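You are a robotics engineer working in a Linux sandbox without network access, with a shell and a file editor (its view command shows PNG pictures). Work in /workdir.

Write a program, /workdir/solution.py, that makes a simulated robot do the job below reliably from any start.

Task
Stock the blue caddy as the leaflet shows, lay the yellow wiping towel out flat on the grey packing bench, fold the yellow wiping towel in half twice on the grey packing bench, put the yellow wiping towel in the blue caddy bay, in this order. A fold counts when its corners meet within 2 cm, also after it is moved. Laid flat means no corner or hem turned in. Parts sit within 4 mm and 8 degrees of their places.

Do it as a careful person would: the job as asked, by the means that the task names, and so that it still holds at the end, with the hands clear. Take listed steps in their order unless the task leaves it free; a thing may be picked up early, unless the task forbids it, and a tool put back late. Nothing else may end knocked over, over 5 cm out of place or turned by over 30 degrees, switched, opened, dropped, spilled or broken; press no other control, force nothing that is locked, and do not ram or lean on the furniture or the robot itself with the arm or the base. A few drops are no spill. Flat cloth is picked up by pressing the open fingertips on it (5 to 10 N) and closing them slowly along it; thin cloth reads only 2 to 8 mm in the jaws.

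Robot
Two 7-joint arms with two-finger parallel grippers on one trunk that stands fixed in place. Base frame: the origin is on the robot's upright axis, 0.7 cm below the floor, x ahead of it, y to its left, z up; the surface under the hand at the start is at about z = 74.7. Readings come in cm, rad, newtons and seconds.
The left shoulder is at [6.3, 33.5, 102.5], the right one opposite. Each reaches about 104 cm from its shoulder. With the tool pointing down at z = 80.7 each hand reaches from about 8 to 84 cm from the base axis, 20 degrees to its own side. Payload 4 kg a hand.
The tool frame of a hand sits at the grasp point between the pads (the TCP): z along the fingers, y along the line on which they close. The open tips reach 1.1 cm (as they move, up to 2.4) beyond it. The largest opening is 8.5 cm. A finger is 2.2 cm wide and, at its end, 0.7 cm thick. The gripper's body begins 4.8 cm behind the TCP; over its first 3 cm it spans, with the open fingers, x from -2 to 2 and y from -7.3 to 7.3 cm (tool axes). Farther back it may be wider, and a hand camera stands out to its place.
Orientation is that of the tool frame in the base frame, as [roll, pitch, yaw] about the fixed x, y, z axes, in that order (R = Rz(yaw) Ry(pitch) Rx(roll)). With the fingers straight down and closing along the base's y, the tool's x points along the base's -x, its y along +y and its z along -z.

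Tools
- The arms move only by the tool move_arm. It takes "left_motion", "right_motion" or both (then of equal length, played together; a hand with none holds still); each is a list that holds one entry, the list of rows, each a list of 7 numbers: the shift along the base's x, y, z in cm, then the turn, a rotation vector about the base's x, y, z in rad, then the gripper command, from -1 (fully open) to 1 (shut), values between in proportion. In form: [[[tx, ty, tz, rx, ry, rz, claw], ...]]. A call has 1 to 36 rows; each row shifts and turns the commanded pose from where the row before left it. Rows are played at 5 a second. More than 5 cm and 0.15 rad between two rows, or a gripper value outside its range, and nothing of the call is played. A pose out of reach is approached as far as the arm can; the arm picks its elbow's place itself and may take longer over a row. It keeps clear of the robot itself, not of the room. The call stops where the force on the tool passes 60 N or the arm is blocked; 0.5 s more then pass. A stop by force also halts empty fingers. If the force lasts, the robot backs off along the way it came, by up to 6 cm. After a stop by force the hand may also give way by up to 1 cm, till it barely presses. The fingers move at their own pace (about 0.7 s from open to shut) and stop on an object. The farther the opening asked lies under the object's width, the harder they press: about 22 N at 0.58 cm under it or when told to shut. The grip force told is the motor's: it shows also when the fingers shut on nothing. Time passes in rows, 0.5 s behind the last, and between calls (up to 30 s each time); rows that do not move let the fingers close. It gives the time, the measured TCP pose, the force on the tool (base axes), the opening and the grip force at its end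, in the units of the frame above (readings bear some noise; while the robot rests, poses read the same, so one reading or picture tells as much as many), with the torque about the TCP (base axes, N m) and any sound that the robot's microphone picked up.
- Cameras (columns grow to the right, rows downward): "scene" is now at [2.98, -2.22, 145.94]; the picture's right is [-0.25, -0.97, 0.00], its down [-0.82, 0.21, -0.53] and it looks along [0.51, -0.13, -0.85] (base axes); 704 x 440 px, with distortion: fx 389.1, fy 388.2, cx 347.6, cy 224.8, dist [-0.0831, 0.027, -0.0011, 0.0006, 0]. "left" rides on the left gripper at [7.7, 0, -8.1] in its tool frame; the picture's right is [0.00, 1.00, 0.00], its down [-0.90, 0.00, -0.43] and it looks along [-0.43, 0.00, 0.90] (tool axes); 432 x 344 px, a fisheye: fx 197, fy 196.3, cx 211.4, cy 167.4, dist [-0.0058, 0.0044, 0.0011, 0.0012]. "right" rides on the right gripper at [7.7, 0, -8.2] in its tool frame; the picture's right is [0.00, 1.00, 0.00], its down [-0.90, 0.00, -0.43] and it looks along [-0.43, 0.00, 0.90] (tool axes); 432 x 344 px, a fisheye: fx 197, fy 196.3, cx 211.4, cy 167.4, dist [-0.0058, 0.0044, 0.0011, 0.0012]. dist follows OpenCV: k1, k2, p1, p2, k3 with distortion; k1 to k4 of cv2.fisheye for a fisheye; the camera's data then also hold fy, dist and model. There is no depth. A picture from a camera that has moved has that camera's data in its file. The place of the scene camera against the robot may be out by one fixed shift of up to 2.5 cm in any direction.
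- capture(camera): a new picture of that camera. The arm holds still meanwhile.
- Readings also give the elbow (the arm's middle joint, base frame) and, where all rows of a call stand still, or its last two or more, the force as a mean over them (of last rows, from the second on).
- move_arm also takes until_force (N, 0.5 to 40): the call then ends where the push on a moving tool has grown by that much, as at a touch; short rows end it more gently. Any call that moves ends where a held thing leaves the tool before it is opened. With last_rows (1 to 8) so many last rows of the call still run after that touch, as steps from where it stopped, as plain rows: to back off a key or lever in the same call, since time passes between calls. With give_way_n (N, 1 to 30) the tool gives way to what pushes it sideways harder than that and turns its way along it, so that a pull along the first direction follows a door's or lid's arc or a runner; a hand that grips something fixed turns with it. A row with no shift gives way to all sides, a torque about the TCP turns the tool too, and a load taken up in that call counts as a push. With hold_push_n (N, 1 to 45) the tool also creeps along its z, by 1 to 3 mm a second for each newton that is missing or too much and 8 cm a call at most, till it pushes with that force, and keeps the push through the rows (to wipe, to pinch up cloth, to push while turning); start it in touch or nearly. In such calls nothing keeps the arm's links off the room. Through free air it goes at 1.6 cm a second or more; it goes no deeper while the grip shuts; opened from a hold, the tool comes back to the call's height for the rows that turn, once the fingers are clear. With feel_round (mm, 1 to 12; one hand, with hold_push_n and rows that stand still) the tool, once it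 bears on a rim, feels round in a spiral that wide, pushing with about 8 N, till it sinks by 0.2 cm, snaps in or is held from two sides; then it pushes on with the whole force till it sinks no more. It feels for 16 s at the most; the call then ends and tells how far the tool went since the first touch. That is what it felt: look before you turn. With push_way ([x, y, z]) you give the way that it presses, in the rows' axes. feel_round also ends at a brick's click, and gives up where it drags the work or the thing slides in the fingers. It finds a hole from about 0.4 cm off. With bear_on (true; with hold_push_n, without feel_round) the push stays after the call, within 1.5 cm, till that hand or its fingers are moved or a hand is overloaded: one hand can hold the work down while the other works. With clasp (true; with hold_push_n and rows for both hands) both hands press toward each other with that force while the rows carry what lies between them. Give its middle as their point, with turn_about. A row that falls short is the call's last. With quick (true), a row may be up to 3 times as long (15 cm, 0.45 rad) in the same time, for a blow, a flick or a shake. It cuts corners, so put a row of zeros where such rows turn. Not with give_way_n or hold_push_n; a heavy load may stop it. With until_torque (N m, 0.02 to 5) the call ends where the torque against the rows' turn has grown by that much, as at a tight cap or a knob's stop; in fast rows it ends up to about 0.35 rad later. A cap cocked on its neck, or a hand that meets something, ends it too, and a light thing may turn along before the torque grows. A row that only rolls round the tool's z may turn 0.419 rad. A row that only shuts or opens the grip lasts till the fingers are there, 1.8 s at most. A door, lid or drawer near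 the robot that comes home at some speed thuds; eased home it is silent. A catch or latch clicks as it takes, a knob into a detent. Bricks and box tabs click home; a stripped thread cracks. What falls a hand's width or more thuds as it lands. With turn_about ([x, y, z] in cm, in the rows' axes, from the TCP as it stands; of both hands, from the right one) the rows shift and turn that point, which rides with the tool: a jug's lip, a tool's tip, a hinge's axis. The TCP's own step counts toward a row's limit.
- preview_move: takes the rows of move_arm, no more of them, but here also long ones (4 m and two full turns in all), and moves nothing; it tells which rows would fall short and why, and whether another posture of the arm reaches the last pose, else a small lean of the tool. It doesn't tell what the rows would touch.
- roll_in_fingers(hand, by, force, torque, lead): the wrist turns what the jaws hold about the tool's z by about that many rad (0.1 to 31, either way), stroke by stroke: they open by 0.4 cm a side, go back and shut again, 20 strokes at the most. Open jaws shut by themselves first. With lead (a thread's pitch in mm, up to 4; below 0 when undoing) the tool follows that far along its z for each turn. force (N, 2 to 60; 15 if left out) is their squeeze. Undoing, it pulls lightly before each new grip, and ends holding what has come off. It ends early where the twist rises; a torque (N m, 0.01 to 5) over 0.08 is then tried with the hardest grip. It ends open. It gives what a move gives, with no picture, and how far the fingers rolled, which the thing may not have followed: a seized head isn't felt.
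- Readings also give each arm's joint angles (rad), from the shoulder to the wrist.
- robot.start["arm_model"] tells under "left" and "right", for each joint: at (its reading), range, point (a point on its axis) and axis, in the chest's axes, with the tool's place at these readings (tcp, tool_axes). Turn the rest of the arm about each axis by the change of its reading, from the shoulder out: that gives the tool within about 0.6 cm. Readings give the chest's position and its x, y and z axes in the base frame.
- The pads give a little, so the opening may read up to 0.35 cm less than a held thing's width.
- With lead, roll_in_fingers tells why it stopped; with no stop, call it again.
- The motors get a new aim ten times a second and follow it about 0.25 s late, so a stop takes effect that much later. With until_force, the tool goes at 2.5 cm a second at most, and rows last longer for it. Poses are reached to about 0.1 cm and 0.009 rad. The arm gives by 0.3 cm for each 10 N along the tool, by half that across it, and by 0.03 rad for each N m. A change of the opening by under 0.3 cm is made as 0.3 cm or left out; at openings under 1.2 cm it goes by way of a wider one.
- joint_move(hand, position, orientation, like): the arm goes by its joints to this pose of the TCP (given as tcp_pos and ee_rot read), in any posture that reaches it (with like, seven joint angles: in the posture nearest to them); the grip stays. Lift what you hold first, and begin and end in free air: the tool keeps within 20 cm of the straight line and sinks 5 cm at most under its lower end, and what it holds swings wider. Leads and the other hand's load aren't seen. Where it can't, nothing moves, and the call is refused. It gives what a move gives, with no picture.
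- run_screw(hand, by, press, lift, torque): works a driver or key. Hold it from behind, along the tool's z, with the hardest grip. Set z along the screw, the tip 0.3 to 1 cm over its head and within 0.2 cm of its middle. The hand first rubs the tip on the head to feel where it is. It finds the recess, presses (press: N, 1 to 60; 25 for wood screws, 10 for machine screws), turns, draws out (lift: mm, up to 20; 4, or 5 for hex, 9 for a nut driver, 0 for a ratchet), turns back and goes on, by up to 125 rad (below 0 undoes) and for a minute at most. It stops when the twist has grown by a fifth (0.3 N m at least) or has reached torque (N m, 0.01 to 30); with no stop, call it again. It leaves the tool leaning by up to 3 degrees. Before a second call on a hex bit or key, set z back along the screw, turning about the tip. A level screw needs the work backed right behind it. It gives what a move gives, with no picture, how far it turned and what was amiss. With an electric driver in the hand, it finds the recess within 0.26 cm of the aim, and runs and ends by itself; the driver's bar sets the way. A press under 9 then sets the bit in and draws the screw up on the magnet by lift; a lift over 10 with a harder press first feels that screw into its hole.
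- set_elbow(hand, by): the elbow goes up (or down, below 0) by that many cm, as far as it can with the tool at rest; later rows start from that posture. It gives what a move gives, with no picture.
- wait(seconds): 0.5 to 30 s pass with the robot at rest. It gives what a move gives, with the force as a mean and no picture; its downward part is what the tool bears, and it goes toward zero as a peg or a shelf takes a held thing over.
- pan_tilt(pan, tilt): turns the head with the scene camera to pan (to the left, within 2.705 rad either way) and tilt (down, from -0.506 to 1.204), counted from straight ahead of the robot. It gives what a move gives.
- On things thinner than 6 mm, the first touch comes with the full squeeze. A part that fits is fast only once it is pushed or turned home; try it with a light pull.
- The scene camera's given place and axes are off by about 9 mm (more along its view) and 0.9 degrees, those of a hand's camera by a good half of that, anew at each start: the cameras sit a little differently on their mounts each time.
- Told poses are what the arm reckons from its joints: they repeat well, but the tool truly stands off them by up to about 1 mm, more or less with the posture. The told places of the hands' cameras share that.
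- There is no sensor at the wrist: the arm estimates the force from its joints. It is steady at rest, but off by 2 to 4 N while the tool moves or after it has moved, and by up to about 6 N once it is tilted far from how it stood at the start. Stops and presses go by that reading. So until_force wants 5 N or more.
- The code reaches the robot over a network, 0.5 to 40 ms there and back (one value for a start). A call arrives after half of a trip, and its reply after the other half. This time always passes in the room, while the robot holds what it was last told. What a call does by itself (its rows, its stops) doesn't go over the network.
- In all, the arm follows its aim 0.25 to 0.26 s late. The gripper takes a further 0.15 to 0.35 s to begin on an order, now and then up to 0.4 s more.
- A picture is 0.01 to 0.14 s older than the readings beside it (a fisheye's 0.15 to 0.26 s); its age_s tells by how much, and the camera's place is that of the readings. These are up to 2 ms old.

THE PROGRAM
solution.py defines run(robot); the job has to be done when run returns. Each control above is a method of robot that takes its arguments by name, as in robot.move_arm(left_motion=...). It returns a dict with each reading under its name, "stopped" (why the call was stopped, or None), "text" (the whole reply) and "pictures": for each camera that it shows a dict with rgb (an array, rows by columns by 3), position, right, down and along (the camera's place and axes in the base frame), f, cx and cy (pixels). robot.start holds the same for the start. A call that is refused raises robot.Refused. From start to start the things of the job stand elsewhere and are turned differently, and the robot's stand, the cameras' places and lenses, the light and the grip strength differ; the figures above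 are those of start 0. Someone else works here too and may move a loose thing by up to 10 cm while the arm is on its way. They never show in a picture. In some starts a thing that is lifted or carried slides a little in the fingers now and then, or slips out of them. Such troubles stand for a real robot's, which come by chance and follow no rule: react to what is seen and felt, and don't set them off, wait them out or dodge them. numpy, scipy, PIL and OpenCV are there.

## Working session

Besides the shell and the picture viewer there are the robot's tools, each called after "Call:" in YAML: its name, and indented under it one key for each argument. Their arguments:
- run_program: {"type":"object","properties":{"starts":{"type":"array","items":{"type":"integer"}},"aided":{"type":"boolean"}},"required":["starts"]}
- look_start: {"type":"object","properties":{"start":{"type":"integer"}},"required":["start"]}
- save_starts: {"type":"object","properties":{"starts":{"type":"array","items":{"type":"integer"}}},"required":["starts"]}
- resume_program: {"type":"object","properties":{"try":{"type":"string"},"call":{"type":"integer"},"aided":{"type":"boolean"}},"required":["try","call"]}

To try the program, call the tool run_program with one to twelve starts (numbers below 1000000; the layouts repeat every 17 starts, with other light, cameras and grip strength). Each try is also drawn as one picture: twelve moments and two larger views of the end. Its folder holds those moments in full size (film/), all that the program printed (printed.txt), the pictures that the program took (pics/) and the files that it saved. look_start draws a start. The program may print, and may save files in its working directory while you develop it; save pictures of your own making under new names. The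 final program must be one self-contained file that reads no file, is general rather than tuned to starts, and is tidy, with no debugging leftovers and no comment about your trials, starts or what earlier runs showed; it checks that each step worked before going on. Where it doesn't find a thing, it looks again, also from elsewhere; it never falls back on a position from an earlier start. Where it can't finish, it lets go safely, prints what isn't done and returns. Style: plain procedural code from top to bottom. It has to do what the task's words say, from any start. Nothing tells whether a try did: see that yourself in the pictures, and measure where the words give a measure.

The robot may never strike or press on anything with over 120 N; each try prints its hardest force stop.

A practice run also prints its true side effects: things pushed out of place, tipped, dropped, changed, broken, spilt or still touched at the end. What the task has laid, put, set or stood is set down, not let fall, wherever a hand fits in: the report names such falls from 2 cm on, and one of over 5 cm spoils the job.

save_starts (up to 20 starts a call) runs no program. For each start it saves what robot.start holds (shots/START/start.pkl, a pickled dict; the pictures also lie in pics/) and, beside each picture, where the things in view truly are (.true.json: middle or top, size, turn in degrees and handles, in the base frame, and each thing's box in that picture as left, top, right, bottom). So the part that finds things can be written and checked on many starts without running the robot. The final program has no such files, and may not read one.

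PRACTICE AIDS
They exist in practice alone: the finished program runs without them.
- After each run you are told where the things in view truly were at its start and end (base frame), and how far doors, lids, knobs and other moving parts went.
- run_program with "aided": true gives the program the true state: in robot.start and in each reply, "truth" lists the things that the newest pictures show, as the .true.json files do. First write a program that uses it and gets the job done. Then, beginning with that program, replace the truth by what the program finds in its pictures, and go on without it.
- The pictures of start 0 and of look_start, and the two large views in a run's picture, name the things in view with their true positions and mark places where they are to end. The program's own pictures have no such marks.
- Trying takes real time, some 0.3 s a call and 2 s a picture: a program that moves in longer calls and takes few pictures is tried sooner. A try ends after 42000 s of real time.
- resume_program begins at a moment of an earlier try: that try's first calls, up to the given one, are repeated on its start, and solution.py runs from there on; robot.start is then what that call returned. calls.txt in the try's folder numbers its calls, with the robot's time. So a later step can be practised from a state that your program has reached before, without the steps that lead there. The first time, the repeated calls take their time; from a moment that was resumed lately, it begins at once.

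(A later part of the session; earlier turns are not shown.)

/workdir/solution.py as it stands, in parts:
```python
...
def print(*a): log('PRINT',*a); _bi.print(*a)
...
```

View /workdir/runs/073_start185/film.png

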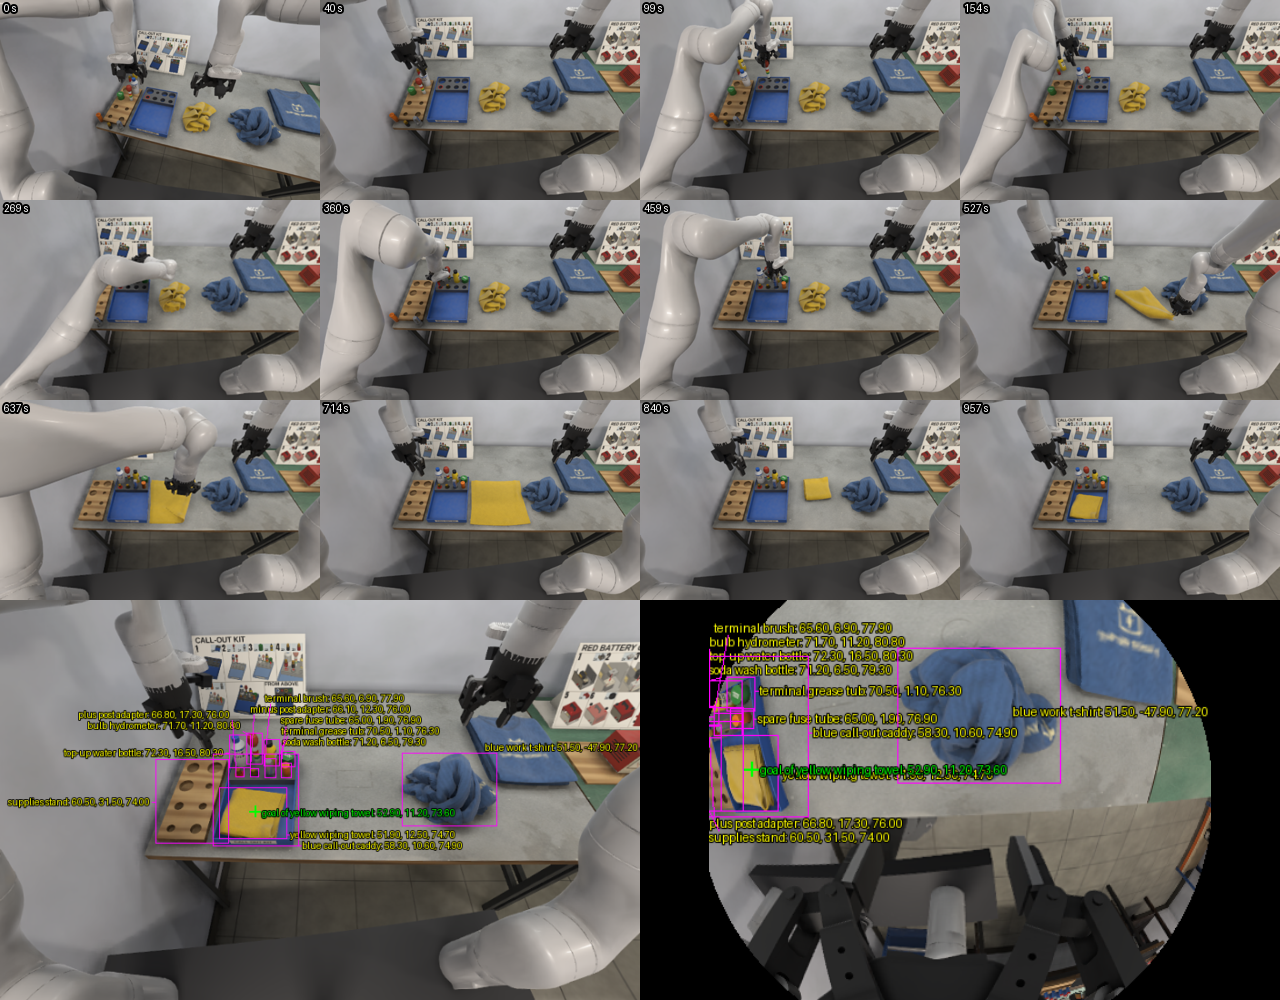

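```bash
cd /workdir && ./mk.sh final && python3 - <<'E'
import ast,re,collections,builtins
s=open('solution.py').read(); t=ast.parse(s)
names=collections.Counter(n.id for n in ast.walk(t) if isinstance(n,ast.Name) and isinstance(n.ctx,ast.Load))
top=set()
for n in t.body:
    if isinstance(n,(ast.FunctionDef,ast.ClassDef)): top.add(n.name)
    if isinstance(n,ast.Assign): top|={x.id for a in n.targets for x in ast.walk(a) if isinstance(x,ast.Name)}
    if isinstance(n,(ast.Import,ast.ImportFrom)): top|={a.asname or a.name for a in n.names}
print('unused',[n for n in top if not names[n]])
for f in [n for n in t.body if isinstance(n,ast.FunctionDef)]:
    st={x.id for x in ast.walk(f) if isinstance(x,ast.Name) and isinstance(x.ctx,ast.Store)}|{x.arg for x in ast.walk(f) if isinstance(x,ast.arg)}|{x.name for x in ast.walk(f) if isinstance(x,(ast.FunctionDef,ast.ExceptHandler)) and x.name and x is not f}
    ld={x.id for x in ast.walk(f) if isinstance(x,ast.Name) and isinstance(x.ctx,ast.Load)}
    if st-ld-{'_'}: print(f.name,'unused',st-ld-{'_'})
    if ld-st-top-set(dir(builtins)): print(f.name,'undefined',ld-st-top-set(dir(builtins)))
print(len(s.splitlines()),max(map(len,s.splitlines())), re.findall(r'.*(?:truth|open\(|pickle|trial|debug|TODO|imwrite).*',s))
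E
cat src/p5_items.py
```

```text
unused []
2445 120 []
# ------------------------------------------------------- finding the parts

FOUND, GONE = 0.2, 0.07

# These look alike from both ends, but for lettering on the top; with the least contrast that it has.
LETTERED = {"grease tub": 0.11, "fuse tube": 0.04}


def part_shape(name):
    """Heights and radii of a part's rims, its faces' outward normals and their colours."""
    z, r = np.array([(0, 0)] + [row[:2] for row in PROFILES[name]], float).T
    return z, r, unit(np.stack([np.diff(z), -np.diff(r)], -1)), [row[2] for row in PROFILES[name]]


def part_height(name):
    return PROFILES[name][-1][0]


def seen_from(view, foot, axis):
    """The camera's distance from and height along a part's axis, and axes that face it."""
    sight = camera_pose(view)[0].astype(foot.dtype) - foot
    height = np.sum(sight * axis, -1, keepdims=True)
    toward = unit(sight - height * axis)
    return np.sum(sight * toward, -1, keepdims=True), height, np.stack([toward, np.cross(axis, toward), axis], -2)


def on_part(name, foot, sight, z, r, cos, sin):
    """Points on a part's surface, and whether the part itself leaves them in sight."""
    away, height, axes = sight
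    x, y = np.broadcast_arrays(r * cos + 0 * away, r * sin)
    seen = np.ones(x.shape, bool)
    for rim_z, rim_r, _ in PROFILES[name][:-1]:
        t = (rim_z - z) / (height - z + 1e-5)
        seen &= (t < 0.002) | (t > 1) | ((x + t * (away - x)) ** 2 + (y - t * y) ** 2 > (rim_r - 0.02) ** 2)
    local = np.stack([x, y, z + 0 * x], -1).astype(foot.dtype)
    return foot[..., None, :] + local @ axes, seen


def part_edges(name, foot, axis, view, fine=True):
    """The outline and creases of a part (or of many poses of it) in a picture."""
    z, r, normal, colour = part_shape(name)
    sight = away, height, axes = seen_from(view, foot, axis)
    rims, sides = [], []
    for k in range(1, len(z) - 1):
        crease = colour[k] != colour[k - 1] or normal[k] @ normal[k - 1] < 0.8
        count = (16 if r[k] < 1.6 else 24) if fine else 8
        rims += [(z[k], r[k], (i + 0.5) * 2 * np.pi / count, *normal[k - 1], *normal[k], crease) for i in range(count)]
        count = int(np.ceil((z[k + 1] - z[k]) / (0.5 if fine else 2.0)))
        rise = (np.arange(count) + 0.5) / max(count, 1)
        sides += [(z[k] + t * (z[k + 1] - z[k]), r[k] + t * (r[k + 1] - r[k]), normal[k, 1] / normal[k, 0], sign)
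                  for t in rise for sign in (-1, 1)]
    rim_z, rim_r, angle, out1, up1, out2, up2, crease = np.array(rims, foot.dtype).T
    side_z, side_r, slope, sign = np.array(sides, foot.dtype).T
    lower = out1 * (away * np.cos(angle) - rim_r) + up1 * (height - rim_z) > 0
    upper = out2 * (away * np.cos(angle) - rim_r) + up2 * (height - rim_z) > 0
    graze = np.clip((side_r - slope * (height - side_z)) / (away + 1e-5), -1, 1)
    cos = np.concatenate([np.cos(angle) + 0 * away, graze], -1)
    sin = np.concatenate([np.sin(angle) + 0 * away, sign * np.sqrt(1 - graze ** 2)], -1)
    points, seen = on_part(name, foot, sight, np.r_[rim_z, side_z], np.r_[rim_r, side_r], cos, sin)
    seen &= np.concatenate([(lower ^ upper) | (lower & (crease > 0)), np.abs(graze) < 0.97], -1)
    round_, taper = np.r_[0 * angle + 1, 0 * slope], np.r_[0 * angle, -slope]
    tangents = np.stack([taper * cos - round_ * sin, taper * sin + round_ * cos, 1 - round_ + 0 * cos], -1) @ axes
    return (*project_edges(view, points, tangents), seen, points)


def part_patches(name, foot, axis, view):
    """Pixels on a part's faces, the colour due at each, and which can be seen."""
    z, r, normal, colour = part_shape(name)
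    sight = away, height, _ = seen_from(view, foot, axis)
    rows = [(z[k] + t * (z[k + 1] - z[k]), r[k] + t * (r[k + 1] - r[k]), angle, *normal[k], k)
            for k in range(len(colour)) if np.hypot(z[k + 1] - z[k], r[k + 1] - r[k]) > 0.5
            for t, angle in ((0.3, -0.7), (0.3, 0.7), (0.7, -0.6), (0.7, 0.6))]
    z, r, angle, out, up, face = np.array(rows, foot.dtype).T
    points, seen = on_part(name, foot, sight, z, r, np.cos(angle), np.sin(angle))
    seen &= out * (away * np.cos(angle) - r) + up * (height - z) > 0.2 * np.hypot(away, height - z)
    return project(view, points), [colour[int(k)] for k in face], seen, points


def pose_scores(name, feet, axes, views, fine=False):
    """For many poses of a part, how well its edges and colours show (each up to 1), and on how many patches."""
    feet, axes = feet.astype(np.float32), axes.astype(np.float32)
    sums = np.zeros((4, len(feet)))
    for view, start in itertools.product(views, range(0, len(feet), 3000)):
        some = slice(start, start + 3000)
        pixels, normals, seen, points = part_edges(name, feet[some], axes[some], view, fine)
        seen &= in_sight(view, pixels)
        if fine:
            seen &= unhidden(view, points.reshape(-1, 3), name).reshape(seen.shape)
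        sums[:2, some] += (edge_strength(view, pixels, normals) * seen).sum(1), seen.sum(1)
        pixels, colours, seen, points = part_patches(name, feet[some], axes[some], view)
        seen &= in_sight(view, pixels)
        if fine:
            seen &= unhidden(view, points.reshape(-1, 3), name).reshape(seen.shape)
        for colour in sorted(set(colours)):
            which = np.array(colours) == colour
            sums[2, some] += (sample(colour_map(view, colour), pixels[:, which]) * seen[:, which]).sum(1)
        sums[3, some] += seen.sum(1)
        if "steel" in colours:
            streaks = edge_strength(view, *project_edges(view, points, axes[some, None]))
            seen &= np.abs(np.sum((points - feet[some, None]) * axes[some, None], -1) / part_height(name) - 0.5) < 0.4
            sums[:2, some] += (streaks * seen).sum(1), seen.sum(1)
    return sums[0] / (sums[1] + 12), sums[2] / (sums[3] + 3), sums[3]


def is_other_adapter(name, foot, axis, views):
    """Whether what looks like one of the adapters has the other one's sleeve, black for red or red for black."""
    redness = []
    for view in views if "adapter" in name and not (over_insert(foot) and foot[2] < 1.5) else ():
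        sight = away, height, _ = seen_from(view, foot, axis)
        points = on_part(name, foot, sight, vec(2.0, 2.3, 2.3), 1.05, vec(1, 0.9, 0.9), vec(0, 0.4, -0.4))[0]
        pixels = project(view, points)
        if away > 0.3 * abs(height) and np.all(in_sight(view, pixels) & unhidden(view, points, name)):
            red, green, _ = sample(view["rgb"], pixels).mean(0)
            redness.append((red - green) / (red + green + 0.1))
    return bool(redness) and (np.median(redness) > 0.2) != (name == "plus adapter")


def fit_part(name, foot, axis, views, reaches=(4, 2.5, 1.5), shift=0.5, tilt=0.03):
    """Refine a part's pose.  Returns foot, axis, a score and the doubt about its place."""
    half = part_height(name) / 2
    middle, across = foot + half * axis, np.linalg.svd(axis[None])[2][1:]
    free = {id(view): unhidden(view, part_edges(name, foot, axis, view)[3], name) for view in views}

    def moved(x):
        new_axis = unit(axis + x[3:] @ across)
        return middle + x[:3] - half * new_axis, new_axis

    def edges(x, view):
        pixels, normals, seen, _ = part_edges(name, *moved(x), view)
        return pixels, normals, seen & free[id(view)]

    x, error, matched = fit_edges(views, edges, np.r_[shift * np.ones(3), tilt, tilt], reaches)
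    foot, axis = moved(x)
    edge, colour, _ = pose_scores(name, foot[None], axis[None], views, fine=True)
    score = np.sqrt(max(edge[0], 0) * matched) * colour[0] * (0.2 if is_other_adapter(name, foot, axis, views) else 1)
    return foot, axis, float(score), float(length(error[:2]))


def over_insert(points):
    local = own_axes(points, S["caddy"])
    return np.all(np.abs(local[..., :2]) < CADDY_HALF, -1) & (local[..., 0] > INSERT_FRONT)


def standing_poses(name, low, high):
    cell = 0.3 if name == "brush" else 0.35
    feet = grid(np.arange(low[0], high[0], cell), np.arange(low[1], high[1], cell), [0.2]).reshape(-1, 3)
    raised = [feet]
    if S["stand"] is not None:
        raised.append(feet[np.all(np.abs(own_axes(feet, S["stand"])[:, :2]) < STAND_HALF, 1)] + UP * (STAND_TOP - 0.2))
    feet = np.vstack(raised + [feet[over_insert(feet)] + UP * (INSERT_TOP - 0.2)])
    return feet, np.tile(UP, (len(feet), 1))


def fallen_poses(name, low, high, rests=((0.03, 0.2), (0.03, 2.0), (0.0, 3.3), (0.35, 0.2), (-0.3, 0.2))):
    """Poses in which a part lies; rests are its slopes, each with the height of what its lower end lies on."""
    height, radius = part_height(name), part_shape(name)[1].max()
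    spots = grid(np.arange(low[0], high[0], 0.7), np.arange(low[1], high[1], 0.7), [0]).reshape(-1, 3)
    feet, axes = [], []
    for (slope, lift), yaw in itertools.product(rests, range(0, 360, 15)):
        axis = yawed(np.radians(yaw)) @ vec(np.cos(slope), 0, np.sin(slope))
        feet.append(spots + UP * (radius * np.cos(slope) + lift + abs(axis[2]) * height / 2) - axis * height / 2)
        axes.append(np.tile(axis, (len(spots), 1)))
    return np.vstack(feet).astype(np.float32), np.vstack(axes).astype(np.float32)


def leaning_poses(name, low, high):
    return fallen_poses(name, low, high, list(itertools.product(np.arange(-1.25, 1.3, 0.25), np.arange(0.2, 3.8, 0.7))))


def likely_poses(name, feet, axes, views):
    """The poses whose axis runs through space that has the part's colours."""
    z, _, _, colours = part_shape(name)
    low, high = feet.min(0) - [15, 15, 0], feet.max(0) + 15
    low[2], high[2] = 0, 19
    space = grid(*[np.arange(a, b + 0.8, 0.8) for a, b in zip(low, high)])
    votes = np.zeros(len(feet), np.float32)
    for colour in sorted(set(colours) - {"white", "steel"}):
        agreed, count = colour_at(views, space, colour)
        agreed *= count / (count + 0.5)
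        for k in np.flatnonzero((np.array(colours) == colour) & (np.diff(z) > 1)):
            for along in (0.75 * z[k] + 0.25 * z[k + 1], 0.25 * z[k] + 0.75 * z[k + 1]):
                cells = np.clip(np.rint((feet + along * axes - low) / 0.8).astype(int), 0, np.array(agreed.shape) - 1)
                votes += agreed[tuple(cells.T)]
    return np.flatnonzero(votes >= 0.6 * votes.max())


def search_part(name, views, low, high, poses=standing_poses):
    """The best fit of a part between two corners of the bench, as fit_part gives it."""
    feet, axes = poses(name, low, high)
    keep = likely_poses(name, feet, axes, views)
    keep = keep[loose_distance(feet[keep] + axes[keep] * 0.75 * part_height(name), name) > 0.1]
    for x, y, z in (feet.T, (feet + part_height(name) * axes).T):
        keep = keep[((x < S["back"] + 0.3 * z) & (y < S["wall"]))[keep]]
    feet, axes = feet[keep], axes[keep]
    # From above, an empty hole looks much like the grey brush.
    trust = np.where(over_insert(feet) & (name == "brush"), 0.5, 1.0)
    score = np.prod(pose_scores(name, feet, axes, views)[:2], 0) * trust
    best = None, None, 0.0, np.inf
    for _ in range(4 if len(score) else 0):
        k = score.argmax()
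        tilt = 0.03 if poses is standing_poses else 0.15
        foot, axis, merit, doubt = fit_part(name, feet[k].astype(float), axes[k].astype(float), views, tilt=tilt)
        best = max(best, (foot, axis, merit * trust[k] / (1 + 16 * doubt ** 2), doubt), key=lambda fit: fit[2])
        score[length(feet - feet[k]) < 1.2] = -1
        if best[2] > 0.6:
            break
    return best


def refind(name, views):
    """Fit a part anew within a centimetre of where it was last seen."""
    foot, axis = S["parts"][name]
    steps = np.arange(-1.05, 1.1, 0.15)
    feet = foot + grid(steps, steps, [0]).reshape(-1, 3)
    edge, colour, _ = pose_scores(name, feet, np.tile(axis, (len(feet), 1)), views)
    doubts = (vec(0.2, 0.2, 0.1), 0.01) if abs(axis[2]) > 0.995 else (0.2, 0.06)
    return fit_part(name, feet[np.argmax(edge * (colour + 0.2))], axis, views, (3, 2, 1.5), *doubts)


def is_gone(name, views):
    """Whether the views show the place of a part well, but not the part."""
    foot, axis = S["parts"][name]
    return pose_scores(name, foot[None], axis[None], views, fine=True)[2][0] >= 6 and refind(name, views)[2] < GONE


def lettering(name, middle, normal, views):
    """Whether an end of a part shows lettering (above 0) or is plain (below 0); 0 if it is not to be seen."""
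    disc = np.vstack([share * circle(12) for share in (0.15, 0.35, 0.55)]) @ np.linalg.svd([normal])[2][1:]
    points, contrasts = middle + PROFILES[name][0][1] * disc, []
    for view in views:
        pixels, sight = project(view, points), unit(camera_pose(view)[0] - middle)
        if sight @ normal > 0.35 and np.all(in_sight(view, pixels) & unhidden(view, points, name)):
            contrasts.append(np.log(sample(view["rgb"], pixels).sum(1)).std())
    return np.log(np.median(contrasts) / LETTERED[name]) if contrasts else 0.0


def grooves(end, inward, views):
    """How clearly the brush shows grooves a little short of its middle, counted from one of its ends."""
    z, angle = grid(np.arange(2.3, 4.25, 0.1), np.linspace(-0.8, 0.8, 9)).reshape(-1, 2).T
    total = count = 1e-6
    for view in views:
        sight = seen_from(view, end, inward)
        points = on_part("brush", end, sight, z, 1.43, np.cos(angle), np.sin(angle))[0]
        pixels = project(view, points)
        if np.all(in_sight(view, pixels) & unhidden(view, points, "brush")):
            shades = np.log(sample(view["rgb"], pixels).sum(1)).reshape(-1, 9).mean(1)
            total, count = total + np.abs(shades[4:] + shades[:-4] - 2 * shades[2:-2]).sum(), count + 1
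    return total / count


def is_reversed(name, foot, axis, views):
    """Whether what was taken for a part's foot is its top."""
    top = foot + part_height(name) * axis
    if name == "brush":
        return grooves(top, -axis, views) > grooves(foot, axis, views)
    return name in LETTERED and lettering(name, foot, -axis, views) > lettering(name, top, axis, views)


def place_parts(views, names, right, may_lie):
    """Note where the views show the named parts; those in may_lie are sought last, and also lying."""
    low, high = (S["front"] - 1, right), (S["back"], S["wall"])
    may_lie = S["fallen"].union(may_lie)
    for name in sorted(names, key=lambda name: name in may_lie):
        fits = [search_part(name, views, low, high)]
        if name in may_lie or fits[0][2] < 1.4 * FOUND:
            fits.append(search_part(name, views, low, high, fallen_poses))
            middles = [foot + part_height(name) / 2 * axis for foot, axis, score, _ in fits if 0 < score < 2 * FOUND]
            fits += [search_part(name, views, middle - 2.8, middle + 2.9, leaning_poses) for middle in middles]
        foot, axis, score, _ = max(fits, key=lambda fit: fit[2])
        if score > FOUND:
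            axis = UP if axis[2] > 0.995 else axis
            if axis[2] < 0.9:
                S["fallen"].add(name)
            if name in S["fallen"] and is_reversed(name, foot, axis, views):
                foot, axis = foot + part_height(name) * axis, -axis
            S["parts"][name] = foot, axis


def survey(may_lie=()):
    """Look over the supplies and find the parts that are not yet stocked."""
    rise("left")
    S["parts"] = {name: S["parts"][name] for name in S["stocked"]}
    views = tour([(16, 4, 24, 100, 10), (-6, 4, 24, 90, 10), (-12, 8, 23, 135, 0)])
    refit_caddy(views)
    if S["stand"] is None:
        measure_bench(views)
    side, near, far = min(S["wall"] - 13, S["stand"][1]), S["front"] + 5, S["back"] - 14
    views += tour([(near, side - 1, 21, 100, -5), (near, side, 21, 180, 0), ((2 * near + far) / 3, side, 21, 180, 0),
                   ((near + 2 * far) / 3, side, 21, 180, -10), (far, side, 21, 180, -25),
                   (far, side - 4, 21, 150, -25), (8, side - 1, 21, 100, -5)])
    place_parts(views, [name for name in HOLES if name not in S["parts"]], -18, may_lie)
    measure_bench(views)
    missing = [name for name in HOLES if name not in S["parts"]]
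    if missing:
        views += tour([(far, 0, 21, 180, -25), (far, -25, 21, 180, -30), (-5, -22, 21, 180, 0), (-8, -2, 21, 180, 0)])
        place_parts(views, missing, -45, missing)
```

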